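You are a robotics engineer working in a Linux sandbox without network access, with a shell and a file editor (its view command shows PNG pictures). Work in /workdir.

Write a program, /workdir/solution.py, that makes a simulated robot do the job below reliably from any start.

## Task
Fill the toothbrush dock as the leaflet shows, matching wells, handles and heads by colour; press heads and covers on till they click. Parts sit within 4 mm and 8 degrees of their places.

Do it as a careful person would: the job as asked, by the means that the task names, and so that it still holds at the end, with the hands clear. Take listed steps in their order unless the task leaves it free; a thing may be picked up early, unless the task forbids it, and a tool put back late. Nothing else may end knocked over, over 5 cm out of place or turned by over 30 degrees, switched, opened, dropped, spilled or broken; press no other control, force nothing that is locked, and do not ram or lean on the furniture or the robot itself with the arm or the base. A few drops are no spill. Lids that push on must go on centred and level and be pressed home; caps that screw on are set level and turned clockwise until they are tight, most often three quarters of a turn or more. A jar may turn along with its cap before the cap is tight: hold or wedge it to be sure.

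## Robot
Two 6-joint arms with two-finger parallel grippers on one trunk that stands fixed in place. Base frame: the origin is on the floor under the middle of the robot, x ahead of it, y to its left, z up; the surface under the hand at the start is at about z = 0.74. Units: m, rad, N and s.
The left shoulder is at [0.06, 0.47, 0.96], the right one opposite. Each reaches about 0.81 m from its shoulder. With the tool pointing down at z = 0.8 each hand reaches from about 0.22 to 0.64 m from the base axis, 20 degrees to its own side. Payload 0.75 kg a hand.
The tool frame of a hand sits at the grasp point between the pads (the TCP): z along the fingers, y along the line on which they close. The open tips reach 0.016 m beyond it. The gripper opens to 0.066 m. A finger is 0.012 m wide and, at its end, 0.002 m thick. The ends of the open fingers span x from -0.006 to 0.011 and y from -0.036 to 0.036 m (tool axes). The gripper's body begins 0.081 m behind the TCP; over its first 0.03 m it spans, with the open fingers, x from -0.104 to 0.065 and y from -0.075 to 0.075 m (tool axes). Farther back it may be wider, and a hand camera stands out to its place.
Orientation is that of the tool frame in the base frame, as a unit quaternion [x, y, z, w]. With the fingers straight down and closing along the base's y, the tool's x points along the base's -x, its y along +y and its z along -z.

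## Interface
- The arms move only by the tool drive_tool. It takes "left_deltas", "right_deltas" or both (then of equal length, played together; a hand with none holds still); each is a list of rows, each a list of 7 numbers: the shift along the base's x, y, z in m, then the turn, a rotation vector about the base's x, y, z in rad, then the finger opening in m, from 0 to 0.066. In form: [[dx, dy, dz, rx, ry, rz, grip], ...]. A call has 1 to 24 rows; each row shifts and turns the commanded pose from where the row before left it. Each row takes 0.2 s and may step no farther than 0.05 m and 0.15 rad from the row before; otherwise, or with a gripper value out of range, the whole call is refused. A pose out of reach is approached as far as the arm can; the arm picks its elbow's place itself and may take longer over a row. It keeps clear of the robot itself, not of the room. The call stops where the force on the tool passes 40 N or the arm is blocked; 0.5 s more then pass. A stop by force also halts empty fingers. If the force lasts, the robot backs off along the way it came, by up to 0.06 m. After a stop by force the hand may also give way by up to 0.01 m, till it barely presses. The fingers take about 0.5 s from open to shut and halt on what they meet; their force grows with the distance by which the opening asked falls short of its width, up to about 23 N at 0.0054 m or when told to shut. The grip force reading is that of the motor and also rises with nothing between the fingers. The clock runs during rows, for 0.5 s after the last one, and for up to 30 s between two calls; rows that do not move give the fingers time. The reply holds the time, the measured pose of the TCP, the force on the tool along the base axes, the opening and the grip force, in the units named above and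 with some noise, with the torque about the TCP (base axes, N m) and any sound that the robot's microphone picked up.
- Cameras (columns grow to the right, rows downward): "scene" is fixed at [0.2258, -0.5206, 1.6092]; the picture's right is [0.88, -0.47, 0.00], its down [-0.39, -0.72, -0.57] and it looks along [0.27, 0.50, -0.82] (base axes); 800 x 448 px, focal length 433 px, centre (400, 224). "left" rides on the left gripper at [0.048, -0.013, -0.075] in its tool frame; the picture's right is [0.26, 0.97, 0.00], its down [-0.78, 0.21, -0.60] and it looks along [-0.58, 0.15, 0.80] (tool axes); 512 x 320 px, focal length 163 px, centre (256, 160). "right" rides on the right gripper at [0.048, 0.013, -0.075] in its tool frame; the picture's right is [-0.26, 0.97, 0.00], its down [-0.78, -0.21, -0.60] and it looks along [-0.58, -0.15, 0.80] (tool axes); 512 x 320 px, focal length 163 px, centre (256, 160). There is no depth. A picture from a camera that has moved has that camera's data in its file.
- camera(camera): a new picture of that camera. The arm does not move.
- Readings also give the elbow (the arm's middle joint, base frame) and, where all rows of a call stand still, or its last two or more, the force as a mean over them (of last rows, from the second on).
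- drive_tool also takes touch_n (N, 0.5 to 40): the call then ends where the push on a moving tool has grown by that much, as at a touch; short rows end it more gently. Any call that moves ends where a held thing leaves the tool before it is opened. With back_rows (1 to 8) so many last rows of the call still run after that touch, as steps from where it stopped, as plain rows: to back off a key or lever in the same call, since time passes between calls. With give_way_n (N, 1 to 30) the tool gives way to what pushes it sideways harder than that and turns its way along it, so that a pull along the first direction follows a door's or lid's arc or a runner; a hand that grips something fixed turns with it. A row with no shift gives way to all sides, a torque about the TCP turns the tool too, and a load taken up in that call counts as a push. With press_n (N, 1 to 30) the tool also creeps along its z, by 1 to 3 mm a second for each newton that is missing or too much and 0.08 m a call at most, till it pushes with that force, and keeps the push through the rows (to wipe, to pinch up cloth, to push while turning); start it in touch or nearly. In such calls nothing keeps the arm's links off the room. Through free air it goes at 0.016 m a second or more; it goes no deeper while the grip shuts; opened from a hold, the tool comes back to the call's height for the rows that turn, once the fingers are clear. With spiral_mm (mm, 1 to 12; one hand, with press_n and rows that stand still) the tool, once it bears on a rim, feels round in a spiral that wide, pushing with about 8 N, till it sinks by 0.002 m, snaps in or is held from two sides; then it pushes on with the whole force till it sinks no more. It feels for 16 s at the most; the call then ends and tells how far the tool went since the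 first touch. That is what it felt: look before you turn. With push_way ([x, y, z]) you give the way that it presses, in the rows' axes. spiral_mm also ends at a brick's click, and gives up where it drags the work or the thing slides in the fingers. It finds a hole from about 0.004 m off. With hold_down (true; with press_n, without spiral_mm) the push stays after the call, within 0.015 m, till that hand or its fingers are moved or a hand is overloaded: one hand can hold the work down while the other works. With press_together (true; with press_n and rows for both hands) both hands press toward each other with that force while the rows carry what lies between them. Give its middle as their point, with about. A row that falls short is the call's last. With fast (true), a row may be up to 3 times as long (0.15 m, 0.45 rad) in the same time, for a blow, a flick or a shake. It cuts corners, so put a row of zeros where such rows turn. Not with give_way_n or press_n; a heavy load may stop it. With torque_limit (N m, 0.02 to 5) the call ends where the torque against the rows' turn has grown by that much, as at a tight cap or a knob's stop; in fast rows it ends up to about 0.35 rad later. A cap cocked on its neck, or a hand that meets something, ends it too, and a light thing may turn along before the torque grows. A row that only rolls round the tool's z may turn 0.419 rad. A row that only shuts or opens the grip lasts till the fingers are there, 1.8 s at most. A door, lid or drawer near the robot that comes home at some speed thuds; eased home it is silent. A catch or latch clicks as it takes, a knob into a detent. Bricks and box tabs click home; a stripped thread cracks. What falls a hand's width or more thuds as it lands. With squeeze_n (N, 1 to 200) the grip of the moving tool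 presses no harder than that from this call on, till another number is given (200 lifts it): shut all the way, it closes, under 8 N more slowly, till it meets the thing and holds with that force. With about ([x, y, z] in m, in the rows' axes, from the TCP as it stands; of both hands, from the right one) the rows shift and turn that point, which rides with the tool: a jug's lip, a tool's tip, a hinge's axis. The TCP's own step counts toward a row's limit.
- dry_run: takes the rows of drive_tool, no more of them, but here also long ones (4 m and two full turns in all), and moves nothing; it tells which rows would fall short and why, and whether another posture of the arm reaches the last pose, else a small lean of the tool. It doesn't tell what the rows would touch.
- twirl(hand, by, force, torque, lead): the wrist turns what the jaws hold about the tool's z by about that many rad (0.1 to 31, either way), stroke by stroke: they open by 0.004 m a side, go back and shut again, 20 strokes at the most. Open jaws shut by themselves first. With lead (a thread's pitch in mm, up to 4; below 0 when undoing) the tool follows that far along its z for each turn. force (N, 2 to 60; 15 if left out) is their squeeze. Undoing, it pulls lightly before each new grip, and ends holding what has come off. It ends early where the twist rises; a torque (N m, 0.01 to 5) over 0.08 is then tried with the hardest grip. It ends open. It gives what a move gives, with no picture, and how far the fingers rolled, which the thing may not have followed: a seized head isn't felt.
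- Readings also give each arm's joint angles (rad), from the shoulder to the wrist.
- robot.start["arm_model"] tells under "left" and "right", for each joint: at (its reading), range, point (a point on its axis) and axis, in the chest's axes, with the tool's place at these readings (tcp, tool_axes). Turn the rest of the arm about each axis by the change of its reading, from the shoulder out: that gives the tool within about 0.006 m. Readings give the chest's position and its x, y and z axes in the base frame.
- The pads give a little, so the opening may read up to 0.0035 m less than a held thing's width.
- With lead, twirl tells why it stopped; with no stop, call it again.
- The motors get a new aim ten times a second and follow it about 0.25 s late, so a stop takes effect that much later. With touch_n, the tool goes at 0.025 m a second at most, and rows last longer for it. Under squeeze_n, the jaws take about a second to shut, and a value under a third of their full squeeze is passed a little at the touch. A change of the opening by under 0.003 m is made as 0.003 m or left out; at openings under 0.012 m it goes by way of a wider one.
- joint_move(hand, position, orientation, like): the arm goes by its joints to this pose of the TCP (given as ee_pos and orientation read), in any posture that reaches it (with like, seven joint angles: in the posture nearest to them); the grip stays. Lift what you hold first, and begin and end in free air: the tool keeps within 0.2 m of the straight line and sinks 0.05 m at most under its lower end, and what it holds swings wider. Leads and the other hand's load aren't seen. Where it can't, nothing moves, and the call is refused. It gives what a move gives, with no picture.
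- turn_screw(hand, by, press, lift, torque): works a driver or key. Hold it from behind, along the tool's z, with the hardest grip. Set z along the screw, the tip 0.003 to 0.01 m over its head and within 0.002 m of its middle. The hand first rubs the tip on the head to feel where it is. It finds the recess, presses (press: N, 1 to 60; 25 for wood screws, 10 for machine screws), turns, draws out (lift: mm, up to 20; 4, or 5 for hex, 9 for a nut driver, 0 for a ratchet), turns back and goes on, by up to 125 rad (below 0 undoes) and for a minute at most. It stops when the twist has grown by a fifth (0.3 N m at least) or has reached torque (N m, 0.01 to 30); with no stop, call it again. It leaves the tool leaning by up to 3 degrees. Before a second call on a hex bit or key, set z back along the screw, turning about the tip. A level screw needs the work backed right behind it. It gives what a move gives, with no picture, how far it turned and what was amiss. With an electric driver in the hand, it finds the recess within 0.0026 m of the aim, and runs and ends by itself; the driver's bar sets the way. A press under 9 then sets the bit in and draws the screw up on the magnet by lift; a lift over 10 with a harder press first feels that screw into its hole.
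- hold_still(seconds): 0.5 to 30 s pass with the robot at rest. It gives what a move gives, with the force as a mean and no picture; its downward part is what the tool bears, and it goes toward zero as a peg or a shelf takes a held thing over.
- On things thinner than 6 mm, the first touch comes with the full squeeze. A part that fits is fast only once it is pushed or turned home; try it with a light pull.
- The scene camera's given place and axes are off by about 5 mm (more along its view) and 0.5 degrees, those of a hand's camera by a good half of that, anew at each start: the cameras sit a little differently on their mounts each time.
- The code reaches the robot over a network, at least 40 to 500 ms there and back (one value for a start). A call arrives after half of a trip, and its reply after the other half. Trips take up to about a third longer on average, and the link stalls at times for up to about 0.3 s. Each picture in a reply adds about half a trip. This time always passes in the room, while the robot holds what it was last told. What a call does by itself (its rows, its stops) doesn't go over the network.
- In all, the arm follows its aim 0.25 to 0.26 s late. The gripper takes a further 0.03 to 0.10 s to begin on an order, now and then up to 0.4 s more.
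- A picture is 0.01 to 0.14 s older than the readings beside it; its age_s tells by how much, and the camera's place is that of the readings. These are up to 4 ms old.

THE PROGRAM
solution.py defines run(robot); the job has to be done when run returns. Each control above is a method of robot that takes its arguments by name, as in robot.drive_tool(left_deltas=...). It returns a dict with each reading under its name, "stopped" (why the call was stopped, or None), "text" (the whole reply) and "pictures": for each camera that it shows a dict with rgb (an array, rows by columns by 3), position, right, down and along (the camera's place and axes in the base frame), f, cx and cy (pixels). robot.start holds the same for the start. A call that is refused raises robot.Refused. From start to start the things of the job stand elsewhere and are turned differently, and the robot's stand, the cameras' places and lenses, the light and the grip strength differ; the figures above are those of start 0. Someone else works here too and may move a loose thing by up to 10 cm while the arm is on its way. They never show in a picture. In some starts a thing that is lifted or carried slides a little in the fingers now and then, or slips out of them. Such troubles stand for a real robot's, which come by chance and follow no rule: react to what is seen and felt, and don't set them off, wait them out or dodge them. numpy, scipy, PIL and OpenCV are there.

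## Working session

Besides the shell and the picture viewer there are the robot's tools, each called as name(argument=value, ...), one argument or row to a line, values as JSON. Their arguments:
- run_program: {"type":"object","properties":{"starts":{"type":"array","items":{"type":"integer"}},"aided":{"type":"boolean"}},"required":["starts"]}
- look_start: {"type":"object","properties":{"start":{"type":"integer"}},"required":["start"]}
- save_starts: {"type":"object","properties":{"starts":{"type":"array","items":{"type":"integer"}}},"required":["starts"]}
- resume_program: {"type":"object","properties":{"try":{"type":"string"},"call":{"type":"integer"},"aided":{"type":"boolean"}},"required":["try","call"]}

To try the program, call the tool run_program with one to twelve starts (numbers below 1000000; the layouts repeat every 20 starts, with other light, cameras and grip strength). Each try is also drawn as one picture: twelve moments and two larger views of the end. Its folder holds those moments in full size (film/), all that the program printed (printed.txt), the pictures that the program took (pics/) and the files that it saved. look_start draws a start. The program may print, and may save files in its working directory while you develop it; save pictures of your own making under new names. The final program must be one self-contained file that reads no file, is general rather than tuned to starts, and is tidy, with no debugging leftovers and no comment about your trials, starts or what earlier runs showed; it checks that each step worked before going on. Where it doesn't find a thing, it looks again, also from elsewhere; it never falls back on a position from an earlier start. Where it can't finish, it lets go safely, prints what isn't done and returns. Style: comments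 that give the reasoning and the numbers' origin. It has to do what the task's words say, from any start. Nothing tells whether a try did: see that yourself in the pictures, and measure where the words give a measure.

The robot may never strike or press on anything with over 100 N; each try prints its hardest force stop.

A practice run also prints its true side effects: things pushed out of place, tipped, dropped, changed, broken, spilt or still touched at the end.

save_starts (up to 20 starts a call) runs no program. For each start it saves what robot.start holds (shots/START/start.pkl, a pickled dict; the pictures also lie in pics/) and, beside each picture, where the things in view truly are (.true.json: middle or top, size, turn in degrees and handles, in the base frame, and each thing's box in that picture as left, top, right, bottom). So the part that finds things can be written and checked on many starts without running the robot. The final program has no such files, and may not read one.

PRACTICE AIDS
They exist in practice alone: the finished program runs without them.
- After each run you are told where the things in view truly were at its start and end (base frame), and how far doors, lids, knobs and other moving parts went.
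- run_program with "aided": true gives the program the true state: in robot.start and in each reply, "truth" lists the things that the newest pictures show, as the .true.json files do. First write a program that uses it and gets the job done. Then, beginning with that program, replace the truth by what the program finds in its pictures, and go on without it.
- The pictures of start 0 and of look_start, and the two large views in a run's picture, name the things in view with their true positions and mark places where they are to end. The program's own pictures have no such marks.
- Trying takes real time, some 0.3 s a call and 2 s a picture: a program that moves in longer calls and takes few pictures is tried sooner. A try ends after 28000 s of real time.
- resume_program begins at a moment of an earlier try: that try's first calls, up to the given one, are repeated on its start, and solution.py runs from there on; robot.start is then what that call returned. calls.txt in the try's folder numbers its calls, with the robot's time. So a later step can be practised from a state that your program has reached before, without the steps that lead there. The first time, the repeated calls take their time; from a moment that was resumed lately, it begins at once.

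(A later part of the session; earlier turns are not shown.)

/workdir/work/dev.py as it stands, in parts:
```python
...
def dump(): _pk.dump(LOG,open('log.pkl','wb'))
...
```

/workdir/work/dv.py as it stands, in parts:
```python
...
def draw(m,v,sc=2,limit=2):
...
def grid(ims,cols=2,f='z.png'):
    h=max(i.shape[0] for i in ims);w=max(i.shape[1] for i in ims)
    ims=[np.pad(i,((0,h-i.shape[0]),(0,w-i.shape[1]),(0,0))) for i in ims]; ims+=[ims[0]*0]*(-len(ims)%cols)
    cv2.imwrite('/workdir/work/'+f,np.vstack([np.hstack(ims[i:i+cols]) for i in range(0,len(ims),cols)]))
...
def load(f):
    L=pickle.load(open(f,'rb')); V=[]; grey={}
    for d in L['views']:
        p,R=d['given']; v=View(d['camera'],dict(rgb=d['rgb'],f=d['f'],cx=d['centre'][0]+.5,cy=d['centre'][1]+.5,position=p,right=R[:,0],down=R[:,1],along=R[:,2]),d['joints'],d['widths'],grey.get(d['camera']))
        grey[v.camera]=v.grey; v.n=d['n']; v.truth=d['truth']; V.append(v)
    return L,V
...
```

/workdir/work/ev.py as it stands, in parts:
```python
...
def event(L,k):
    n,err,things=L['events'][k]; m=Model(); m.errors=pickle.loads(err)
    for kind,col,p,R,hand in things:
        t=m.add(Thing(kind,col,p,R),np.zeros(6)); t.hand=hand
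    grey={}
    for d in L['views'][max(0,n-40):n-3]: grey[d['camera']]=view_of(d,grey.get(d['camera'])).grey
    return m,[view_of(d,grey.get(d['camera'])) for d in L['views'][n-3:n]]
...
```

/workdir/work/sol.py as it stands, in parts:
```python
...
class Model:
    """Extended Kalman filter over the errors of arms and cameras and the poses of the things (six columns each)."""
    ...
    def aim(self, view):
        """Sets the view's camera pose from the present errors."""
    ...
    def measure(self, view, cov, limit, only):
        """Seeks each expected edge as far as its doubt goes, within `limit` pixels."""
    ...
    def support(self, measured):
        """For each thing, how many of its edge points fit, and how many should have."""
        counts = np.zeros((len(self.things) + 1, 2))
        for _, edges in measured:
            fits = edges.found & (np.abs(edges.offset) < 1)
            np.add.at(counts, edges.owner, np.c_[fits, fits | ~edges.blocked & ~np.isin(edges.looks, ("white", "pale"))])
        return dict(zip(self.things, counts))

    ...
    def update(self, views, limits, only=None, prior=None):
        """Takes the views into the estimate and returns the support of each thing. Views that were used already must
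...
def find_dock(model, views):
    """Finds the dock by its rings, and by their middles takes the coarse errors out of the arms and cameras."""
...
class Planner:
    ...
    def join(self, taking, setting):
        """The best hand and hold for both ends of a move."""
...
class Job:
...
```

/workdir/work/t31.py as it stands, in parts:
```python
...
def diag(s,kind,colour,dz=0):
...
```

run_program(
  starts=[0,3,4,6,8,9,11,12],
  aided=true,
)

```text
start 0: the program ran to its end; ended at 1054 s after 569 calls; force stops 0; side effects: none; picture: runs/018_start0/film.png
truly, at the start (base frame, m): toothbrush dock middle [0.539, 0.015, 0.758], turned -27.0 degrees; blue toothbrush handle middle [0.549, 0.307, 0.817], turned -89.0 degrees; pink toothbrush handle middle [0.548, 0.379, 0.817], turned -89.0 degrees; green toothbrush handle middle [0.55, 0.235, 0.817], turned -89.0 degrees; yellow toothbrush handle middle [0.484, 0.27, 0.817], turned -89.0 degrees; toothpaste pump middle [0.507, 0.124, 0.774], turned 88.0 degrees; blue brush head middle [0.488, -0.24, 0.782], turned -90.0 degrees; brush cover middle [0.428, -0.368, 0.753], turned 179.0 degrees; pink brush head middle [0.488, -0.34, 0.782], turned -90.0 degrees; brush cover middle [0.496, -0.149, 0.758], turned 162.0 degrees; green brush head middle [0.487, -0.19, 0.782], turned -90.0 degrees; brush cover middle [0.521, -0.231, 0.761], turned -171.0 degrees; yellow brush head middle [0.488, -0.29, 0.782], turned -90.0 degrees; brush cover middle [0.433, -0.141, 0.753], turned 20.0 degrees; handle board middle [0.516, 0.306, 0.744], turned -89.0 degrees; brush head board middle [0.52, -0.265, 0.749], turned -90.0 degrees
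truly, at the end (base frame, m): toothbrush dock middle [0.539, 0.015, 0.758], turned -27.0 degrees; blue toothbrush handle middle [0.436, 0.069, 0.821], turned -116.0 degrees; pink toothbrush handle middle [0.485, 0.044, 0.821], turned -125.0 degrees; green toothbrush handle middle [0.535, 0.018, 0.821], turned -127.0 degrees; yellow toothbrush handle middle [0.584, -0.008, 0.821], turned -119.0 degrees; toothpaste pump middle [0.639, -0.036, 0.815], turned 103.0 degrees; blue brush head middle [0.436, 0.069, 0.907], turned -14.0 degrees; brush cover middle [0.485, 0.044, 0.906], turned -37.0 degrees; pink brush head middle [0.486, 0.044, 0.907], turned -84.0 degrees; brush cover middle [0.535, 0.018, 0.906], turned -151.0 degrees; green brush head middle [0.535, 0.018, 0.907], turned -110.0 degrees; brush cover middle [0.436, 0.069, 0.906], turned -165.0 degrees; yellow brush head middle [0.584, -0.008, 0.907], turned -79.0 degrees; brush cover middle [0.584, -0.008, 0.906], turned -131.0 degrees; handle board middle [0.516, 0.306, 0.744], turned -89.0 degrees
looking again, since the cover is not where it was
the dock is filled

start 3: the program ran to its end; ended at 1287 s after 589 calls; force stops 0; side effects: none; picture: runs/018_start3/film.png
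truly, at the start (base frame, m): toothbrush dock middle [0.589, 0.123, 0.758], turned -86.0 degrees; blue toothbrush handle middle [0.618, 0.415, 0.817], turned -88.0 degrees; pink toothbrush handle middle [0.615, 0.487, 0.817], turned -88.0 degrees; green toothbrush handle middle [0.621, 0.343, 0.817], turned -88.0 degrees; yellow toothbrush handle middle [0.554, 0.376, 0.817], turned -88.0 degrees; toothpaste pump middle [0.523, 0.428, 0.811], turned 90.0 degrees; blue brush head middle [0.538, -0.14, 0.782], turned -90.0 degrees; brush cover middle [0.477, -0.068, 0.753], turned 82.0 degrees; pink brush head middle [0.538, -0.24, 0.782], turned -90.0 degrees; brush cover middle [0.571, -0.304, 0.753], turned 30.0 degrees; green brush head middle [0.538, -0.09, 0.782], turned -90.0 degrees; brush cover middle [0.513, -0.301, 0.753], turned 28.0 degrees; yellow brush head middle [0.538, -0.19, 0.782], turned -90.0 degrees; brush cover middle [0.607, -0.04, 0.752], turned 93.0 degrees; brush head board middle [0.57, -0.165, 0.749], turned -90.0 degrees; handle board middle [0.585, 0.413, 0.744], turned -88.0 degrees
truly, at the end (base frame, m): toothbrush dock middle [0.589, 0.123, 0.758], turned -86.0 degrees; blue toothbrush handle middle [0.58, 0.238, 0.821], turned -119.0 degrees; pink toothbrush handle middle [0.584, 0.183, 0.821], turned -110.0 degrees; green toothbrush handle middle [0.588, 0.129, 0.821], turned -106.0 degrees; yellow toothbrush handle middle [0.592, 0.073, 0.821], turned 147.0 degrees; toothpaste pump middle [0.597, 0.011, 0.815], turned 84.0 degrees; blue brush head middle [0.538, -0.14, 0.782], turned -90.0 degrees; brush cover middle [0.477, -0.068, 0.753], turned 82.0 degrees; pink brush head middle [0.538, -0.24, 0.782], turned -90.0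 degrees; brush cover middle [0.571, -0.304, 0.753], turned 30.0 degrees; green brush head middle [0.538, -0.09, 0.782], turned -90.0 degrees; brush cover middle [0.513, -0.301, 0.753], turned 28.0 degrees; yellow brush head middle [0.538, -0.19, 0.782], turned -90.0 degrees; brush cover middle [0.607, -0.04, 0.752], turned 93.0 degrees; handle board middle [0.585, 0.413, 0.744], turned -88.0 degrees
looking again, since the yellow handle is not home
looking again, since the blue handle is not where it was
looking again, since the blue handle is not where it was
looking again, since the pink head is not where it was
looking again, since the yellow head is not where it was
looking again, since the yellow head is not where it was
looking again, since the pink head is not where it was
looking again, since the yellow head is not where it was
looking again, since the cover is not where it was
not done: 4 x head, 4 x cover

start 4: the program ran to its end; ended at 992 s after 554 calls; force stops 0; side effects: none; picture: runs/018_start4/film.png
truly, at the start (base frame, m): toothbrush dock middle [0.513, 0.063, 0.758], turned -157.0 degrees; blue toothbrush handle middle [0.564, 0.34, 0.817], turned -98.0 degrees; pink toothbrush handle middle [0.575, 0.411, 0.817], turned -98.0 degrees; green toothbrush handle middle [0.554, 0.268, 0.817], turned -98.0 degrees; yellow toothbrush handle middle [0.494, 0.314, 0.817], turned -98.0 degrees; toothpaste pump middle [0.575, 0.516, 0.757], turned -11.0 degrees; blue brush head middle [0.488, -0.19, 0.782], turned -90.0 degrees; brush cover middle [0.524, -0.053, 0.753], turned -94.0 degrees; pink brush head middle [0.488, -0.29, 0.782], turned -90.0 degrees; brush cover middle [0.475, -0.358, 0.753], turned -96.0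 degrees; green brush head middle [0.488, -0.14, 0.782], turned -90.0 degrees; brush cover middle [0.552, -0.24, 0.79], turned -90.0 degrees; yellow brush head middle [0.488, -0.24, 0.782], turned -90.0 degrees; brush cover middle [0.529, -0.345, 0.757], turned -156.0 degrees; brush head board middle [0.52, -0.215, 0.749], turned -90.0 degrees
truly, at the end (base frame, m): toothbrush dock middle [0.513, 0.063, 0.758], turned -157.0 degrees; blue toothbrush handle middle [0.619, 0.108, 0.821], turned -43.0 degrees; pink toothbrush handle middle [0.568, 0.085, 0.821], turned -135.0 degrees; green toothbrush handle middle [0.517, 0.066, 0.821], turned -122.0 degrees; yellow toothbrush handle middle [0.466, 0.043, 0.821], turned -114.0 degrees; toothpaste pump middle [0.41, 0.02, 0.815], turned -110.0 degrees; blue brush head middle [0.619, 0.108, 0.907], turned 12.0 degrees; brush cover middle [0.466, 0.043, 0.906], turned -5.0 degrees; pink brush head middle [0.568, 0.085, 0.907], turned -50.0 degrees; brush cover middle [0.517, 0.066, 0.906], turned 41.0 degrees; green brush head middle [0.517, 0.066, 0.907], turned -41.0 degrees; brush cover middle [0.568, 0.085, 0.906], turned -52.0 degrees; yellow brush head middle [0.466, 0.043, 0.907], turned -112.0 degrees; brush cover middle [0.619, 0.108, 0.906], turned -149.0 degrees; handle board middle [0.532, 0.344, 0.744], turned -98.0 degrees
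the dock is filled

start 6: the program ran to its end; ended at 1183 s after 655 calls; force stops 0; side effects: none; picture: runs/018_start6/film.png
truly, at the start (base frame, m): toothbrush dock middle [0.547, 0.049, 0.758], turned -141.0 degrees; blue toothbrush handle middle [0.542, 0.356, 0.817], turned -90.0 degrees; pink toothbrush handle middle [0.542, 0.428, 0.817], turned -90.0 degrees; green toothbrush handle middle [0.541, 0.284, 0.817], turned -90.0 degrees; yellow toothbrush handle middle [0.476, 0.32, 0.817], turned -90.0 degrees; toothpaste pump middle [0.455, 0.536, 0.757], turned -179.0 degrees; blue brush head middle [0.488, -0.19, 0.782], turned -90.0 degrees; brush cover middle [0.467, -0.33, 0.758], turned -141.0 degrees; pink brush head middle [0.488, -0.29, 0.782], turned -90.0 degrees; brush cover middle [0.528, -0.221, 0.76], turned 8.0 degrees; green brush head middle [0.488, -0.14, 0.782], turned -90.0 degrees; brush cover middle [0.426, -0.333, 0.753], turned 105.0 degrees; yellow brush head middle [0.488, -0.24, 0.782], turned -90.0 degrees; brush cover middle [0.527, -0.332, 0.759], turned -87.0 degrees; brush head board middle [0.52, -0.215, 0.749], turned -90.0 degrees; handle board middle [0.509, 0.356, 0.744], turned -90.0 degrees
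truly, at the end (base frame, m): toothbrush dock middle [0.547, 0.049, 0.758], turned -141.0 degrees; blue toothbrush handle middle [0.637, 0.121, 0.821], turned -47.0 degrees; pink toothbrush handle middle [0.594, 0.087, 0.821], turned -38.0 degrees; green toothbrush handle middle [0.552, 0.053, 0.821], turned -119.0 degrees; yellow toothbrush handle middle [0.508, 0.019, 0.821], turned -138.0 degrees; toothpaste pump middle [0.459, -0.02, 0.815], turned 124.0 degrees; blue brush head middle [0.637, 0.121, 0.907], turned -89.0 degrees; brush cover middle [0.552, 0.053, 0.906], turned -117.0 degrees; pink brush head middle [0.594, 0.087, 0.907], turned -46.0 degrees; brush cover middle [0.594, 0.087, 0.906], turned -30.0 degrees; green brush head middle [0.552, 0.053, 0.907], turned -116.0 degrees; brush cover middle [0.508, 0.019, 0.906], turned -132.0 degrees; yellow brush head middle [0.508, 0.019, 0.907], turned -27.0 degrees; brush cover middle [0.637, 0.121, 0.906], turned -21.0 degrees; handle board middle [0.509, 0.356, 0.744], turned -90.0 degrees
looking again, since the cover is not where it was
the dock is filled

start 8: the program ran to its end; ended at 1747 s after 713 calls; force stops 0; side effects: none; picture: runs/018_start8/film.png
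truly, at the start (base frame, m): toothbrush dock middle [0.581, 0.009, 0.758], turned -92.0 degrees; blue toothbrush handle middle [0.612, 0.305, 0.817], turned -88.0 degrees; pink toothbrush handle middle [0.609, 0.377, 0.817], turned -88.0 degrees; green toothbrush handle middle [0.615, 0.233, 0.817], turned -88.0 degrees; yellow toothbrush handle middle [0.547, 0.267, 0.817], turned -88.0 degrees; toothpaste pump middle [0.441, 0.111, 0.757], turned -80.0 degrees; blue brush head middle [0.522, -0.238, 0.782], turned -87.0 degrees; brush cover middle [0.602, -0.38, 0.756], turned -101.0 degrees; pink brush head middle [0.527, -0.338, 0.782], turned -87.0 degrees; brush cover middle [0.378, -0.215, 0.753], turned 180.0 degrees; green brush head middle [0.519, -0.188, 0.782], turned -87.0 degrees; brush cover middle [0.542, -0.378, 0.757], turned -27.0 degrees; yellow brush head middle [0.524, -0.288, 0.782], turned -87.0 degrees; brush cover middle [0.4, -0.306, 0.753], turned 157.0 degrees; brush head board middle [0.555, -0.261, 0.749], turned -87.0 degrees; handle board middle [0.579, 0.304, 0.744], turned -88.0 degrees
truly, at the end (base frame, m): toothbrush dock middle [0.581, 0.009, 0.758], turned -92.0 degrees; blue toothbrush handle middle [0.586, 0.124, 0.821], turned -99.0 degrees; pink toothbrush handle middle [0.584, 0.07, 0.821], turned -96.0 degrees; green toothbrush handle middle [0.58, 0.014, 0.821], turned -140.0 degrees; yellow toothbrush handle middle [0.578, -0.041, 0.821], turned -92.0 degrees; toothpaste pump middle [0.576, -0.102, 0.815], turned 87.0 degrees; blue brush head middle [0.521, -0.239, 0.782], turned -87.0 degrees; brush cover middle [0.584, 0.07, 0.906], turned 40.0 degrees; pink brush head middle [0.584, 0.07, 0.907], turned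 -79.0 degrees; brush cover middle [0.378, -0.215, 0.753], turned 180.0 degrees; green brush head middle [0.519, -0.189, 0.782], turned -87.0 degrees; yellow brush head middle [0.524, -0.289, 0.782], turned -87.0 degrees; brush cover middle [0.4, -0.306, 0.753], turned 157.0 degrees
looking again, since the pink head is not where it was
looking again, since the left arm fell short: stopped in row 18 (left hand): the held thing left the tool; the commanded pose is now the measured one
looking again, since the cover is not where it was
looking again, since not all parts are in sight
looking again, since the blue head is not where it was
looking again, since not all parts are in sight
looking again, since a head is missing or out of reach
looking again, since a head is missing or out of reach
looking again, since a head is missing or out of reach
looking again, since not all parts are in sight
looking again, since not all parts are in sight
not done: 3 x head, 3 x cover

start 9: the program ran to its end; ended at 1410 s after 680 calls; force stops 0; side effects: none; picture: runs/018_start9/film.png
truly, at the start (base frame, m): toothbrush dock middle [0.607, 0.056, 0.758], turned -75.0 degrees; blue toothbrush handle middle [0.545, 0.361, 0.817], turned -88.0 degrees; pink toothbrush handle middle [0.542, 0.433, 0.817], turned -88.0 degrees; green toothbrush handle middle [0.548, 0.289, 0.817], turned -88.0 degrees; yellow toothbrush handle middle [0.481, 0.322, 0.817], turned -88.0 degrees; toothpaste pump middle [0.462, 0.267, 0.811], turned -40.0 degrees; blue brush head middle [0.488, -0.19, 0.782], turned -90.0 degrees; brush cover middle [0.424, -0.159, 0.757], turned 112.0 degrees; pink brush head middle [0.488, -0.29, 0.782], turned -90.0 degrees; brush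 cover middle [0.445, -0.12, 0.759], turned 127.0 degrees; green brush head middle [0.488, -0.14, 0.782], turned -90.0 degrees; brush cover middle [0.557, -0.386, 0.753], turned 133.0 degrees; yellow brush head middle [0.488, -0.24, 0.782], turned -90.0 degrees; brush cover middle [0.468, -0.345, 0.753], turned -74.0 degrees; brush head board middle [0.52, -0.215, 0.749], turned -90.0 degrees; handle board middle [0.512, 0.359, 0.744], turned -88.0 degrees
truly, at the end (base frame, m): toothbrush dock middle [0.607, 0.056, 0.758], turned -75.0 degrees; blue toothbrush handle middle [0.576, 0.167, 0.821], turned -101.0 degrees; pink toothbrush handle middle [0.592, 0.113, 0.821], turned -85.0 degrees; green toothbrush handle middle [0.605, 0.061, 0.821], turned -53.0 degrees; yellow toothbrush handle middle [0.619, 0.008, 0.821], turned -110.0 degrees; toothpaste pump middle [0.636, -0.052, 0.815], turned -121.0 degrees; blue brush head middle [0.507, -0.179, 0.782], turned -88.0 degrees; brush cover middle [0.424, -0.156, 0.753], turned 117.0 degrees; pink brush head middle [0.511, -0.279, 0.782], turned -88.0 degrees; brush cover middle [0.459, -0.112, 0.758], turned 130.0 degrees; green brush head middle [0.505, -0.129, 0.782], turned -88.0 degrees; brush cover middle [0.557, -0.386, 0.753], turned 133.0 degrees; yellow brush head middle [0.51, -0.228, 0.782], turned -9.0 degrees; brush cover middle [0.468, -0.345, 0.753], turned -74.0 degrees; handle board middle [0.512, 0.359, 0.744], turned -88.0 degrees
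looking again, since the yellow handle is not home
looking again, since the dock is not where it was
looking again, since the dock is not where it was
looking again, since the dock is not where it was
looking again, since the dock is not where it was
looking again, since the yellow head is not where it was
looking again, since the right hand does not get to its place
looking again, since the right hand does not get to its place
looking again, since the cover is not where it was
looking again, since the pump is not home
not done: 4 x head, 4 x cover

start 11: the program ran to its end; ended at 1278 s after 664 calls; force stops 0; side effects: none; picture: runs/018_start11/film.png
truly, at the start (base frame, m): toothbrush dock middle [0.528, 0.075, 0.758], turned -111.0 degrees; blue toothbrush handle middle [0.569, 0.37, 0.817], turned -85.0 degrees; pink toothbrush handle middle [0.562, 0.442, 0.817], turned -85.0 degrees; green toothbrush handle middle [0.576, 0.298, 0.817], turned -85.0 degrees; yellow toothbrush handle middle [0.507, 0.328, 0.817], turned -85.0 degrees; toothpaste pump middle [0.432, 0.464, 0.803], turned -48.0 degrees; blue brush head middle [0.488, -0.19, 0.782], turned -90.0 degrees; brush cover middle [0.357, -0.279, 0.753], turned 160.0 degrees; pink brush head middle [0.488, -0.29, 0.782], turned -90.0 degrees; brush cover middle [0.422, -0.164, 0.757], turned -118.0 degrees; green brush head middle [0.488, -0.14, 0.782], turned -90.0 degrees; brush cover middle [0.574, -0.339, 0.757], turned -40.0 degrees; yellow brush head middle [0.488, -0.24, 0.782], turned -90.0 degrees; brush cover middle [0.573, -0.202, 0.76], turned -174.0 degrees; brush head board middle [0.52, -0.215, 0.749], turned -90.0 degrees; handle board middle [0.536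, 0.367, 0.744], turned -85.0 degrees
truly, at the end (base frame, m): toothbrush dock middle [0.528, 0.075, 0.758], turned -111.0 degrees; blue toothbrush handle middle [0.571, 0.181, 0.821], turned -120.0 degrees; pink toothbrush handle middle [0.551, 0.13, 0.821], turned -136.0 degrees; green toothbrush handle middle [0.531, 0.08, 0.821], turned -122.0 degrees; yellow toothbrush handle middle [0.509, 0.027, 0.821], turned -79.0 degrees; toothpaste pump middle [0.487, -0.028, 0.815], turned -92.0 degrees; blue brush head middle [0.571, 0.181, 0.907], turned 7.0 degrees; brush cover middle [0.509, 0.027, 0.906], turned -115.0 degrees; pink brush head middle [0.551, 0.13, 0.907], turned -67.0 degrees; brush cover middle [0.531, 0.08, 0.906], turned -101.0 degrees; green brush head middle [0.531, 0.08, 0.907], turned -10.0 degrees; brush cover middle [0.551, 0.13, 0.906], turned -74.0 degrees; yellow brush head middle [0.509, 0.027, 0.907], turned 10.0 degrees; brush cover middle [0.571, 0.181, 0.906], turned -64.0 degrees; handle board middle [0.536, 0.367, 0.744], turned -85.0 degrees
looking again, since the cover is not where it was
the dock is filled

start 12: the program ran to its end; ended at 999 s after 560 calls; force stops 0; side effects: none; picture: runs/018_start12/film.png
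truly, at the start (base frame, m): toothbrush dock middle [0.493, 0.067, 0.758], turned 37.0 degrees; blue toothbrush handle middle [0.563, 0.312, 0.817], turned -91.0 degrees; pink toothbrush handle middle [0.564, 0.384, 0.817], turned -91.0 degrees; green toothbrush handle middle [0.561, 0.24, 0.817], turned -91.0 degrees; yellow toothbrush handle middle [0.496, 0.278, 0.817], turned -91.0 degrees; toothpaste pump middle [0.439, 0.413, 0.803], turned -127.0 degrees; blue brush head middle [0.5, -0.214, 0.782], turned -83.0 degrees; brush cover middle [0.557, -0.157, 0.79], turned -83.0 degrees; pink brush head middle [0.511, -0.314, 0.782], turned -83.0 degrees; brush cover middle [0.543, -0.404, 0.753], turned 6.0 degrees; green brush head middle [0.494, -0.165, 0.782], turned -83.0 degrees; brush cover middle [0.385, -0.086, 0.753], turned 132.0 degrees; yellow brush head middle [0.506, -0.264, 0.782], turned -83.0 degrees; brush cover middle [0.392, -0.318, 0.753], turned -117.0 degrees; brush head board middle [0.534, -0.235, 0.749], turned -83.0 degrees
truly, at the end (base frame, m): toothbrush dock middle [0.493, 0.067, 0.758], turned 37.0 degrees; blue toothbrush handle middle [0.401, -0.003, 0.821], turned -138.0 degrees; pink toothbrush handle middle [0.446, 0.031, 0.821], turned -114.0 degrees; green toothbrush handle middle [0.489, 0.064, 0.821], turned -125.0 degrees; yellow toothbrush handle middle [0.534, 0.097, 0.821], turned -101.0 degrees; toothpaste pump middle [0.582, 0.134, 0.815], turned -143.0 degrees; blue brush head middle [0.401, -0.003, 0.907], turned -52.0 degrees; brush cover middle [0.489, 0.064, 0.906], turned -27.0 degrees; pink brush head middle [0.446, 0.031, 0.907], turned -22.0 degrees; brush cover middle [0.534, 0.097, 0.906],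 turned -106.0 degrees; green brush head middle [0.489, 0.064, 0.907], turned -6.0 degrees; brush cover middle [0.401, -0.003, 0.906], turned -42.0 degrees; yellow brush head middle [0.534, 0.097, 0.907], turned -33.0 degrees; brush cover middle [0.446, 0.031, 0.906], turned -4.0 degrees; handle board middle [0.53, 0.313, 0.744], turned -91.0 degrees
the dock is filled
```

```bash
cd /workdir; grep -v "settle\|^    \|strength" runs/018_start3/debug.txt | cut -c1-200 | sed -n 1,130p
```

```text
keys {'left_ee_pos', 't', 'left_ft_torque', 'right_ft_torque', 'chest axes', 'truth', 'right_ee_pos', 'left_contact_force', 'left_finger_force', 'left_elbow', 'pictures', 'chest position', 'right_orie
keys {"left joints allow a turn about the tool's z of"}
keys {"right joints allow a turn about the tool's z of"}
board 0.5060436725616455
board 0.4670553207397461
survey t 82 16 things; missing []
fit yellow handle left t 82 cost 0.22 slant 40 [57.1  0.  68.1] q [ 0.6  0.8  1.1  0.3  0.5 -0.4]
  look yellow handle [166 214] | low:
   event 0
   vs truth yellow handle [1.8 3.4 0.2] tilt 0.4/0 [0.748, 0.887] hold 
keys {'left_mean force', 'right_mean force'}
  width 25.4
  look yellow handle [157 241] dock [172 243] | low: blue head [ 5 19] yellow head [ 5 16]
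   event 1
   vs truth yellow handle [5.  0.3 1.9] tilt 1.5/1 [0.783, 0.922] hold [58.6  0.3 66.9]
   vs truth dock [3.9 1.8 0. ] tilt 0.0/0 [0.74, 0.776] hold 
  look yellow handle [167 237] dock [183 232] | low:
   event 2
   vs truth yellow handle [ 5.2 -0.1  0.5] tilt 0.4/0 [0.78, 0.919] hold [58.7  0.3 67.2]
   vs truth dock [3.9 1.6 0. ] tilt 0.0/0 [0.74, 0.776] hold 
  stage 19 [-1.6  1.5 16.6] [-2.1  1.9 -1.4]
  stage 2 [-1.4 -0.1  1.1] [-1.7  0.2 -1.3]
  push 4 [-1.1  1.   0.6] [0.3 0.1 0.4]
  look yellow handle [125 211] dock [207 301] | low: pink head [ 1 20]
   event 3
   vs truth yellow handle [ 5.6 -0.7  0.4] tilt 1.5/0 [0.752, 0.891] hold 
   vs truth dock [4.2 1.5 0. ] tilt 0.0/0 [0.74, 0.776] hold 
  final [ 1.4 -3.8 -0.1] tilt 1.5 clicked False
TROUBLE the yellow handle is not home
revise dock [ 778 1310] board [338 415] board [238 310] blue handle [484 799] pink handle [498 568] green handle [ 716 1001] yellow handle [582 877] pump [669 772] blue head [158 301] pink head [278 4
survey t 248 16 things; missing []
fit green handle left t 248 cost 0.33 slant 20 [35.7  0.  94.2] q [ 0.6  0.9  0.9 -0.   1.   0.1]
  look green handle [190 214] | low:
   event 4
   vs truth green handle [2.7 2.3 0.6] tilt 0.4/0 [0.748, 0.887] hold 
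  width 25.0
  look green handle [129 254] dock [242 404] | low:
   event 5
   vs truth green handle [ 3.4  1.9 -0.2] tilt 1.4/1 [0.787, 0.927] hold [38.4 -1.  93.8]
   vs truth dock [3.8 1.9 0. ] tilt 0.0/0 [0.74, 0.776] hold 
  look green handle [123 248] dock [228 395] | low:
   event 6
   vs truth green handle [ 2.9  1.7 -0.2] tilt 0.5/1 [0.781, 0.92] hold [38.2 -1.  93.5]
   vs truth dock [3.9 1.9 0. ] tilt 0.0/0 [0.74, 0.776] hold 
  stage 19 [-0.3  0.4 20.5] [-1.6  0.9 -0.3]
  stage 2 [-2.2  0.5  0.5] [-2.4  0.5 -2. ]
  push 4 [-2.   0.5  0.5] [ 1.1 -0.9  0.6]
  look green handle [140 267] dock [260 447] | low:
   event 7
   vs truth green handle [ 3.4  1.  -0.1] tilt 1.1/0 [0.752, 0.891] hold 
   vs truth dock [3.8 2.  0. ] tilt 0.0/0 [0.74, 0.776] hold 
  final [-2.3 -0.6 -0.6] tilt 1.1 clicked False
fit pink handle left t 307 cost 0.04 slant 30 [45.   0.  76.6] q [ 0.5  0.7  1.4  0.   0.5 -0. ]
  look pink handle [156 202] | low: dock [ 65 196] blue handle [ 28 156]
   event 8
   vs truth pink handle [2.1 2.3 1.1] tilt 0.2/0 [0.748, 0.887] hold 
TROUBLE the blue handle is not where it was
revise dock [ 608 1122] board [289 346] board [266 333] blue handle [496 816] pink handle [589 663] green handle [385 706] yellow handle [444 736] pump [609 688] blue head [129 266] pink head [229 325
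  gone blue handle
survey t 389 16 things; missing []
fit pink handle left t 389 cost 0.27 slant 30 [51.  0. 87.] q [ 0.5  0.7  1.4  0.   0.6 -0. ]
  look pink handle [169 191] | low:
   event 9
   vs truth pink handle [2.  2.2 0.9] tilt 0.2/0 [0.748, 0.887] hold 
  width 25.0
  look pink handle [123 259] dock [189 402] | low:
   event 10
   vs truth pink handle [2.8 2.5 0.3] tilt 0.3/0 [0.788, 0.928] hold [51.   0.6 86.5]
   vs truth dock [3.9 2.1 0. ] tilt 0.0/0 [0.74, 0.776] hold 
  look pink handle [134 266] dock [205 401] | low:
   event 11
   vs truth pink handle [2.9 2.1 1.2] tilt 0.5/1 [0.779, 0.919] hold [51.1  0.5 85.9]
   vs truth dock [3.8 2.2 0. ] tilt 0.0/0 [0.74, 0.776] hold 
  stage 19 [-1.8  1.2 16.7] [ 0.1 -0.5 -2.2]
  stage 2 [-0.7  0.9  1.8] [-1.7  1.8 -1.1]
  push 4 [-0.4  0.6  1.6] [ 1.2 -1.   1.4]
  look pink handle [131 248] dock [213 437] | low:
   event 12
   vs truth pink handle [2.9 2.3 1.3] tilt 0.1/0 [0.752, 0.891] hold 
   vs truth dock [3.9 2.3 0. ] tilt 0.0/0 [0.74, 0.776] hold 
  final [-1.2  0.3  0.8] tilt 0.1 clicked False
fit blue handle left t 474 cost 0.07 slant 20 [31.6  0.  82.9] q [ 0.4  0.7  1.4  0.   0.8 -0. ]
  look blue handle [115 293] | low: dock [ 38 191] pink handle [ 32 106] green handle [10 89]
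   event 13
   vs truth blue handle [2.3 2.8 0.2] tilt 0.2/0 [0.748, 0.887] hold 
TROUBLE the blue handle is not where it was
revise dock [ 584 1048] board [360 418] board [292 368] pink handle [465 709] green handle [416 726] yellow handle [544 817] pump [662 804] blue head [145 293] pink head [257 367] green head [261 408]
  gone blue handle
survey t 566 16 things; missing []
fit blue handle left t 566 cost 0.46 slant 30 [51.  0. 87.] q [ 0.4  0.6  1.5  0.1  0.5 -0.1]
  look blue handle [139 219] | low: dock [ 8 24]
   event 14
   vs truth blue handle [2.  2.7 0.7] tilt 0.3/0 [0.748, 0.887] hold 
  width 25.0
  look blue handle [123 239] dock [120 325] | low: green handle [ 49 151] yellow handle [ 7 99]
   event 15
   vs truth blue handle [4.  1.7 0. ] tilt 0.5/1 [0.788, 0.928] hold [50.6 -0.2 86.2]
   vs truth dock [3.8 2.3 0. ] tilt 0.0/0 [0.74, 0.776] hold 
  look blue handle [101 230] dock [117 343] | low: dock [117 343] green handle [ 40 139]
   event 16
   vs truth blue handle [ 2.8  2.3 -0.4] tilt 1.4/1 [0.781, 0.92] hold [53.  -0.3 84.9]
   vs truth dock [3.9 2.1 0. ] tilt 0.0/0 [0.74, 0.776] hold 
  stage 19 [-0.4 -0.1 21.1] [-1.2 -0.3 -1.1]
  stage 2 [-0.3  0.1  1.9] [-0.9 -0.9 -1.7]
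  push 4 [-1.4  1.9  1.2] [ 3.4 -1.4  0.5]
  look blue handle [103 216] dock [119 362] | low: dock [119 362] green handle [ 29 112]
   event 17
   vs truth blue handle [ 3.8  1.7 -0.5] tilt 0.5/0 [0.752, 0.891] hold 
   vs truth dock [3.8 2.1 0. ] tilt 0.0/0 [0.74, 0.776] hold 
  final [-0.6 -0.2 -1. ] tilt 0.5 clicked False
fit yellow head right t 624 cost 1.67 slant 60 [20.  0. 18.] q [ 0.8  1.1  0.6  0.3  0.4 -0.4]
  look yellow head [ 8 61] | low: blue head [21 65] pink head [ 0 47] yellow head [ 8 61] cover [ 4 51]
   event 18
   vs truth yellow head [ 3.8  3.  -0.2] tilt 1.3/0 [0.748, 0.816] hold 
TROUBLE the pink head is not where it was
revise dock [356 830] board [316 385] board [277 338] pink handle [413 644] green handle [344 605] yellow handle [449 691] pump [648 802] blue head [116 282] pink head [236 362] green head [237 380] y
  gone pink head
survey t 719 16 things; missing []
fit yellow head right t 719 cost 2.24 slant 60 [20.  0. 18.] q [ 0.8  1.1  0.6  0.3  0.4 -0.5]
  look yellow head [16 79] | low: blue head [19 73] yellow head [16 79] cover [14 68] cover [18 57] pink head [18 71]
   event 19
   vs truth yellow head [4.1 2.7 1. ] tilt 1.2/0 [0.748, 0.816] hold 
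TROUBLE the yellow head is not where it was
revise dock [454 963] board [391 468] board [311 388] pink handle [288 540] green handle [298 572] yellow handle [500 777] pump [594 738] blue head [171 300] green head [318 463] yellow head [233 348]
  gone yellow head
survey t 816 16 things; missing []
fit yellow head right t 816 cost 3.41 slant 60 [20.5  0.  21. ] q [ 0.8  1.1  0.7  0.4  0.4 -0.6]
  look yellow head [17 78] | low: blue head [18 63] cover [15 75] cover [11 53] pink head [19 80] yellow head [17 78]
   event 20
   vs truth yellow head [ 4.4  3.  -0.3] tilt 0.5/0 [0.748, 0.816] hold 
```

```bash
cd /workdir/work; cat > ew.py <<'E'
"""ew.py RUN EVENT...: full hand views with overlay"""
from ev import *
L=pickle.load(open(f'../runs/{sys.argv[1]}/log.pkl','rb')); ims=[]
for k in map(int,sys.argv[2:]):
    m,V=event(L,k)
    for v in V[:2]:
        m.aim(v); ims.append(cv2.resize(draw(m,v,2),None,fx=.8,fy=.8,interpolation=cv2.INTER_AREA))
    print(k,V[0].focal,V[1].focal,V[2].focal,'\n',m.errors[:17]*1e3,'\n',m.errors[17:34]*1e3)
grid(ims,2)
E
python3 ew.py 018_start3 13 18
```

```text
13 162.7 162.7 502.8 
 [ -9.49  -2.24  -1.7   17.93  21.79 -72.39   4.31   1.45  -1.28  -1.68  -0.65   2.51   2.43  -9.05   2.52   0.32   1.83] 
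 [-13.87  12.62  40.47  46.14 -42.53  43.54   1.66  -1.15  20.27  -2.1   -4.37  -3.65   0.27  -0.73  -0.38   4.42  -0.04]
18 162.7 162.7 502.8 
 [ -9.35  -2.49  -1.57  17.8   21.76 -72.67   4.37   1.51  -1.35  -1.76  -0.51   2.52   2.4   -9.05   2.34   0.25   1.64] 
 [-13.67  12.35  40.63  46.2  -42.09  43.67   1.85  -1.23  19.78  -1.8   -4.73  -3.62   0.28  -0.75  -0.4    4.18   0.01]
```

View /workdir/work/z.png

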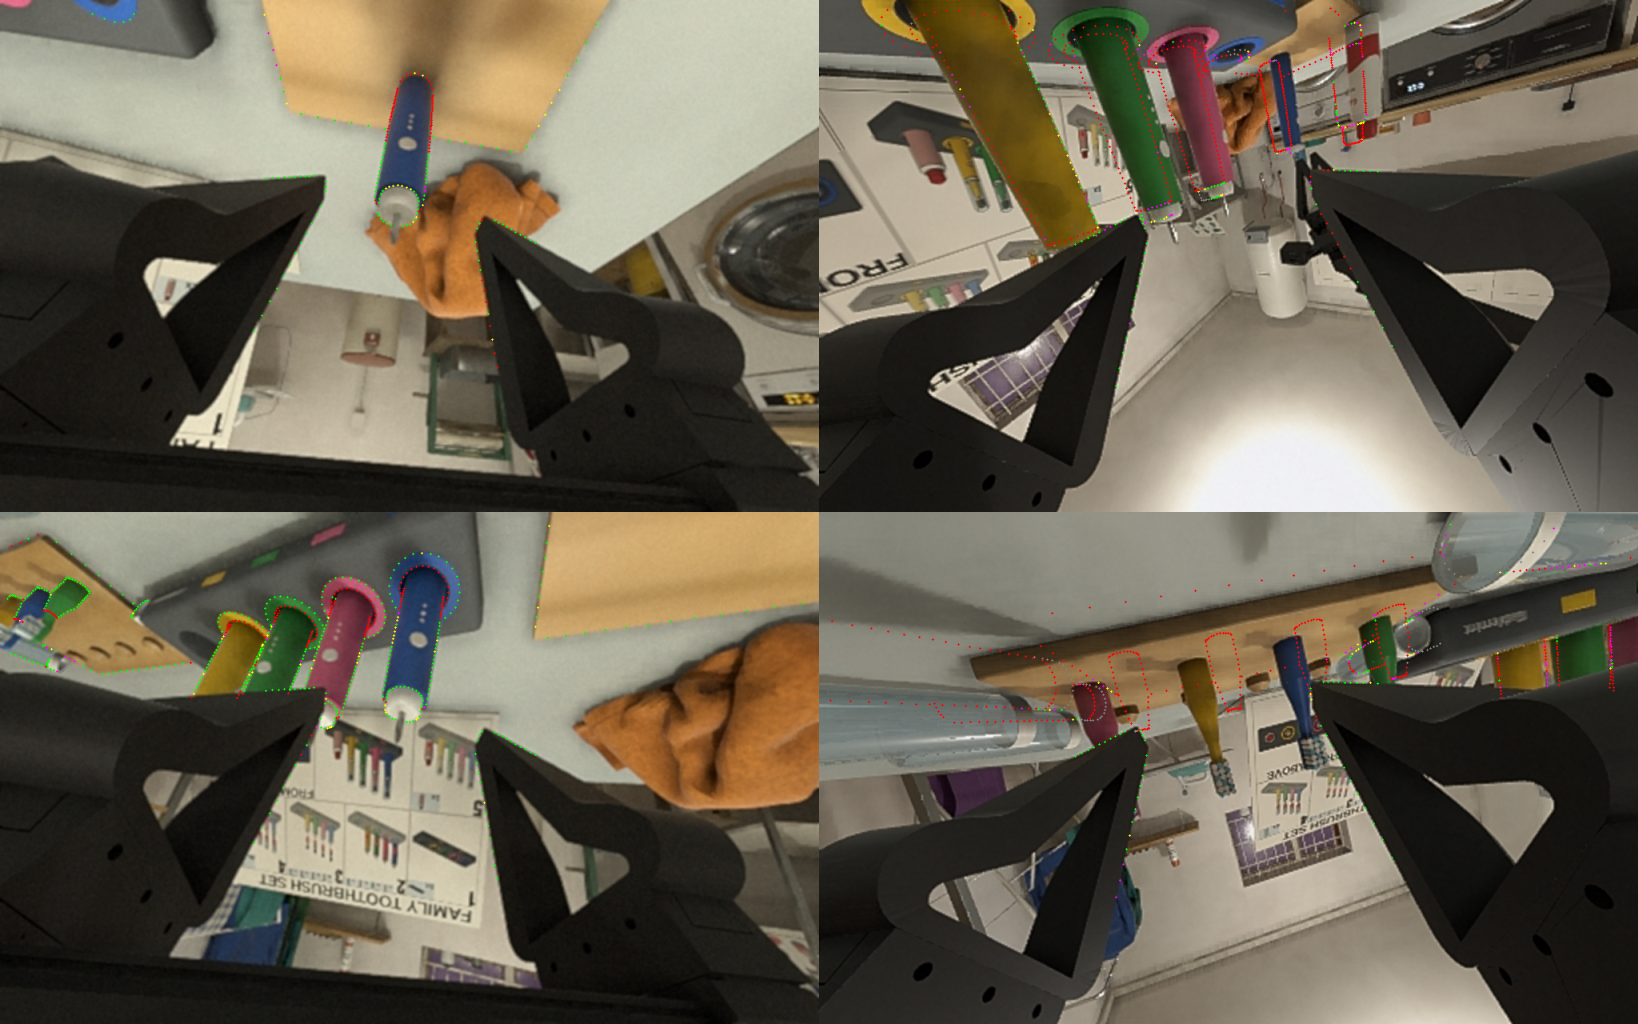

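```bash
cd /workdir/work; cat > t42.py <<'E'
"""t42.py RUN [draw]: replay the first survey"""
from dv import *
import sol
def first_tour(V):
    n=1
    while V[n].camera!='left' or V[n-1].camera!='right':
        n+=1
        if n>=len(V) or V[n].camera=='scene': break
    return V[:n]
def survey(run,verbose=False):
    L,V=load(f'../runs/{run}/log.pkl'); V=first_tour(V)
    job=Job.__new__(Job); job.model=Model(); job.rng=np.random.default_rng(0); job.mishaps=0
    class R: joints=V[-1].joints; reply={'t':0}
    job.rig=R; job.tour=lambda:V
    if verbose: sol.dbg=sol.say=print
    job.survey(); return job,V
def per_view(m,V):
    out=[]
    for v in V:
        e=m.measure(v,m.cov*0,2,None)
        if e is None: out.append('-'); continue
        s=np.sum(list(m.support([(v,e)]).values()),0); out.append('%s%d/%d'%(v.camera[0],100*s[0]/max(s[1],1),s[1]))
    return ' '.join(out)
if __name__=='__main__':
  for run in [a for a in sys.argv[1:] if a[0]=='0']:
    t0=time.time(); job,V=survey(run,'v' in sys.argv); m=job.model
    z=m.errors/np.sqrt(np.diag(Model().cov))
    print(run,len(m.things),'chi2 %.0f %.0f %.0f'%((z[:17]**2).sum(),(z[17:34]**2).sum(),(z[34:]**2).sum()),per_view(m,V),'%.0fs'%(time.time()-t0),flush=True)
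    if 'v' in sys.argv: print(m.errors[:17]*1e3,'\n',m.errors[17:34]*1e3)
    if 'draw' in sys.argv:
        for v in V: m.aim(v)
        grid([draw(m,v,1) for v in V[1:]],4)
E
python3 t42.py 018_start3 v draw | grep -v "^    \|strength"
```

```text
board 0.5060436725616455
board 0.4670553207397461
survey t 0 16 things; missing []
018_start3 16 chi2 15 39 3 s82/1170 l79/714 l82/246 l72/655 l68/540 l69/766 l79/804 l82/809 l81/1086 r72/375 r78/160 r47/221 r75/461 r79/616 r84/568 r87/406 r20/954 22s
[ -9.06  -6.15  -0.71  19.05  20.78 -74.12   4.66   2.17  -1.06   1.06   0.24   2.39   2.47  -8.71   2.36   0.47   2.03] 
 [-11.24  18.92  39.52  45.35 -44.63  49.44   0.1   -1.84  19.61  -4.23 -12.93  -3.56  -0.01  -0.84  -2.6    3.93  -1.81]
```

View /workdir/work/z.png

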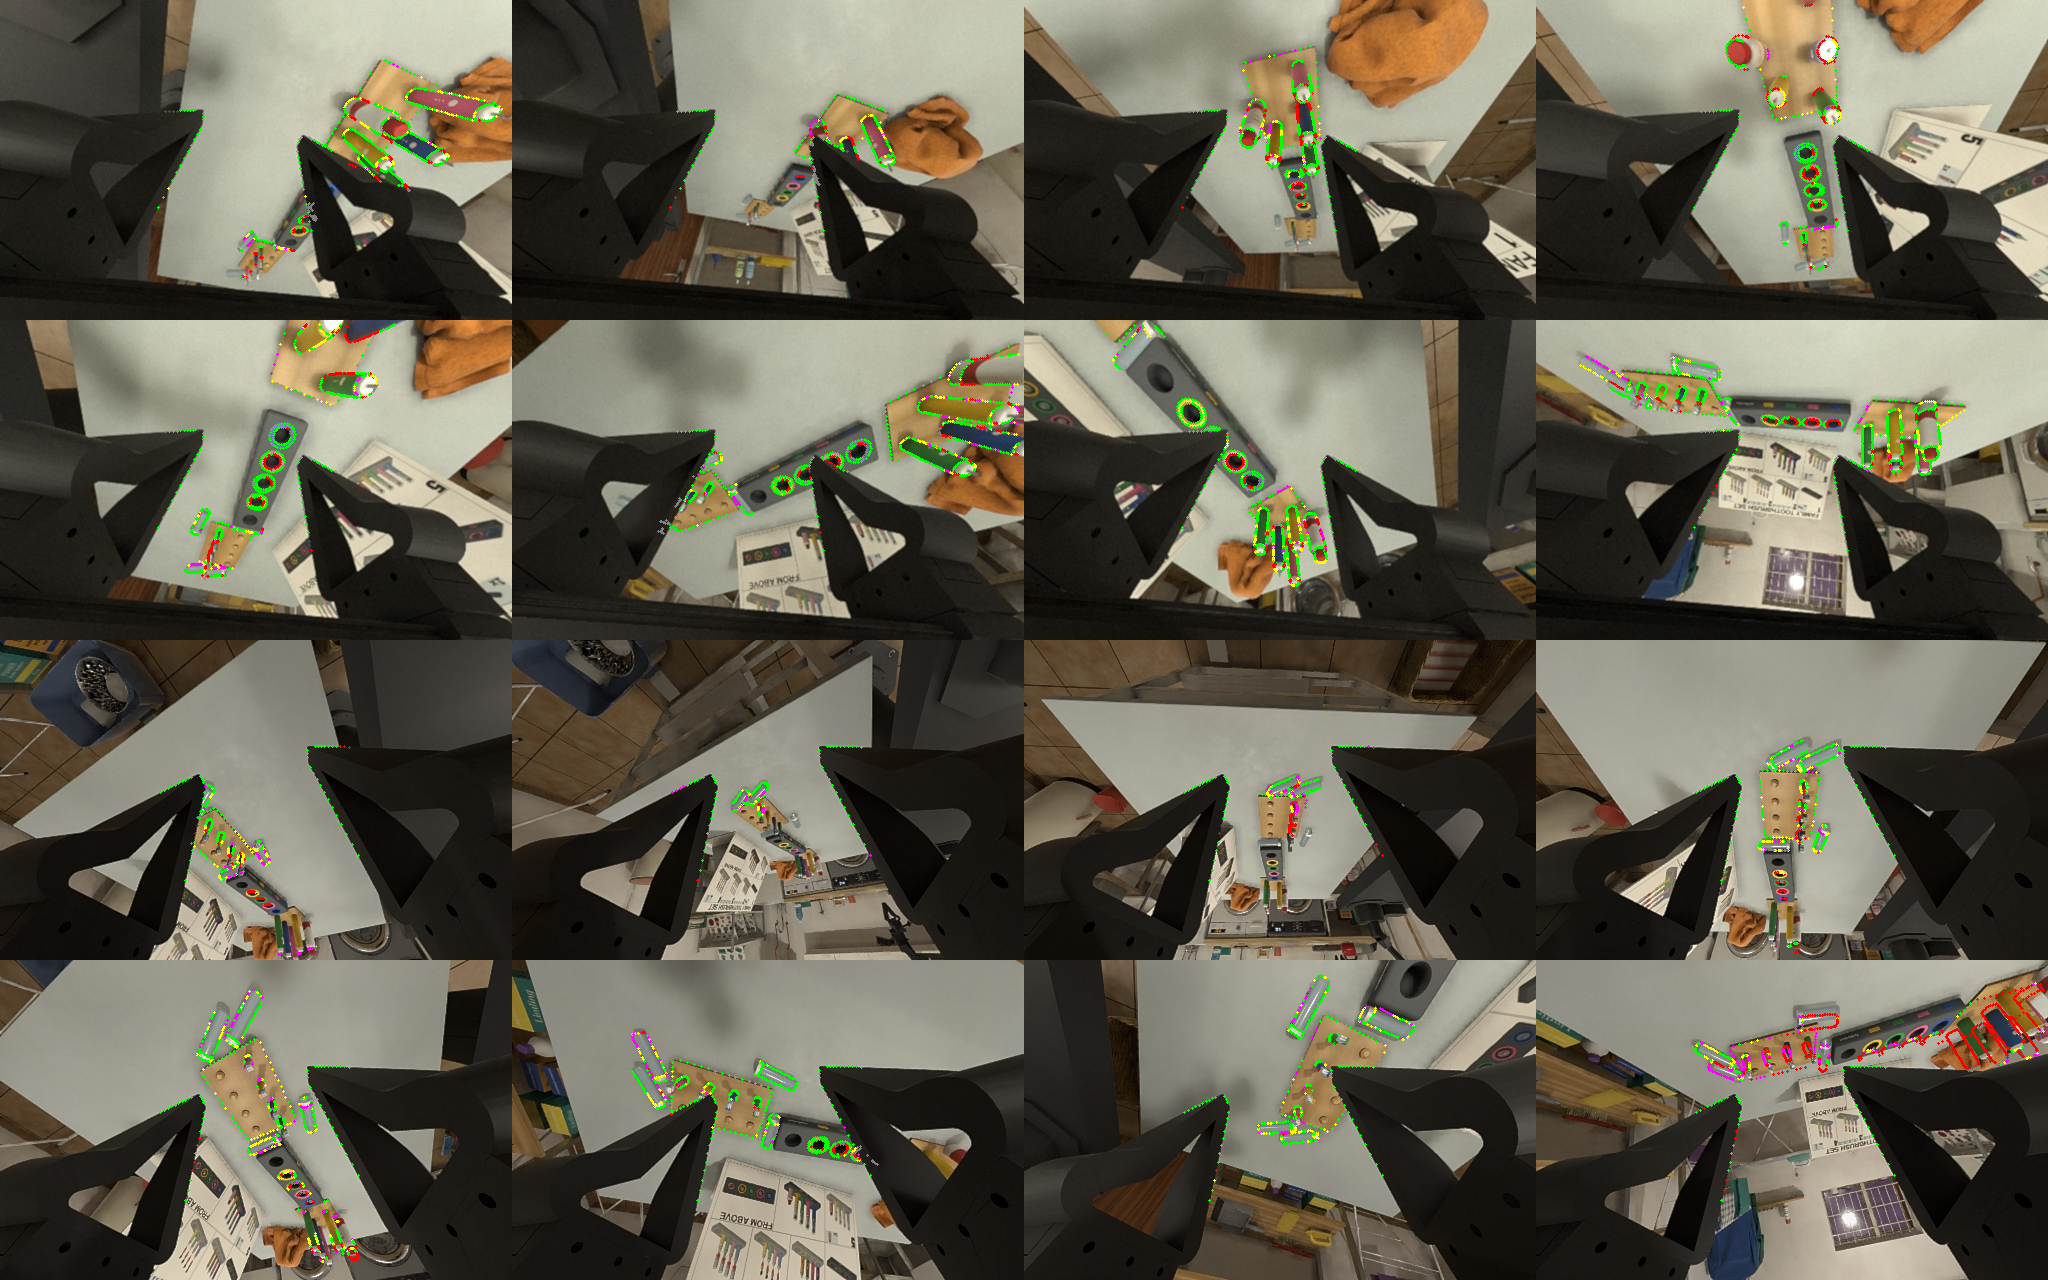

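```bash
cd /workdir/work; cat > a5.py <<'E'
from t42 import *
job,V=survey(sys.argv[1]); m=job.model; pickle.dump(m,open('m_a5.pkl','wb'))
def show(tag,m):
    z=m.errors/np.sqrt(np.diag(Model().cov))
    print(tag,'chi2 %.0f %.0f'%((z[:17]**2).sum(),(z[17:34]**2).sum()),per_view(m,V)); print(m.errors[:17]*1e3,'\n',m.errors[17:34]*1e3)
show('as is',m)
prior=Model().errors,Model().cov
m.update(V,(16,10,6,3,2),prior=prior); show('wide',m)
m.update(V,(16,10,6,3,2),prior=prior); show('wide',m)
m=Model(); find_dock(m,V); show('rings',m); m.update(V,(10,6,3,2)); show('dock',m)
E
python3 a5.py 018_start3
```

```text
as is chi2 15 39 s82/1170 l79/714 l82/246 l72/655 l68/540 l69/766 l79/804 l82/809 l81/1086 r72/375 r78/160 r47/221 r75/461 r79/616 r84/568 r87/406 r20/954
[ -9.06  -6.15  -0.71  19.05  20.78 -74.12   4.66   2.17  -1.06   1.06   0.24   2.39   2.47  -8.71   2.36   0.47   2.03] 
 [-11.24  18.92  39.52  45.35 -44.63  49.44   0.1   -1.84  19.61  -4.23 -12.93  -3.56  -0.01  -0.84  -2.6    3.93  -1.81]
wide chi2 17 9 s83/1165 l81/685 l81/249 l71/653 l70/524 l69/768 l81/808 l83/812 l81/1084 r80/381 r80/161 r64/223 r79/472 r87/617 r85/562 r85/417 r44/949
[ -7.02  -5.54  -0.07  18.96  19.66 -73.71   5.46   4.08   1.51  -0.25   4.63   2.37   2.5   -8.79   2.55   0.84   2.2 ] 
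 [-10.02   4.85  11.26  46.25  -5.48  51.18   1.92  -4.14   1.84   5.74  -8.61  -3.35   0.03  -0.56  -2.4    0.25  -1.49]
wide chi2 16 5 s83/1170 l81/687 l81/249 l72/654 l70/523 l70/767 l81/807 l82/807 l81/1079 r80/382 r80/160 r66/225 r78/478 r84/622 r85/557 r85/412 r85/998
[ -6.85  -5.47  -0.23  18.85  19.75 -73.68   4.73   3.79   0.9   -0.3    3.37   2.36   2.48  -8.79   2.48   0.97   2.13] 
 [-16.01  -3.36  -2.47  48.38  10.76  45.33   1.95  -1.43  -1.68   2.6    0.44  -3.42   0.21  -0.49  -1.02   0.97  -0.33]
rings chi2 2 0 s72/191 l21/37 l0/10 l48/81 l78/192 l76/224 l85/157 l70/179 l4/122 r40/27 r0/0 r0/0 r2/40 r30/71 r75/116 r0/0 r4/75
[ -0.04 -13.31  -0.07   3.26  27.35 -47.99   0.08   0.25   0.89  -0.49  -1.08   0.5    0.05  -0.45  -0.33  -0.02   0.29] 
 [-0.79 -0.86 -1.37  2.54 -4.14  6.59  0.03  0.07 -0.    0.07 -0.   -0.04  0.02 -0.   -0.03 -0.03  0.04]
dock chi2 16 13 s92/196 l59/37 l22/9 l52/72 l74/189 l77/219 l82/161 l75/179 l41/118 r52/25 r0/0 r0/0 r58/36 r12/65 r80/119 r0/0 r28/70
[-17.52  -4.87  -2.24  19.7   21.19 -73.55   4.31  -2.05  -0.53   2.08  -0.03   2.26   2.57  -8.67   3.02   1.46   2.55] 
 [-25.94 -21.65  53.73  24.91 -43.87  10.64  -3.05   2.47  -1.45   7.92   5.17  -3.41   0.33  -0.41   0.18   0.37   0.31]
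```

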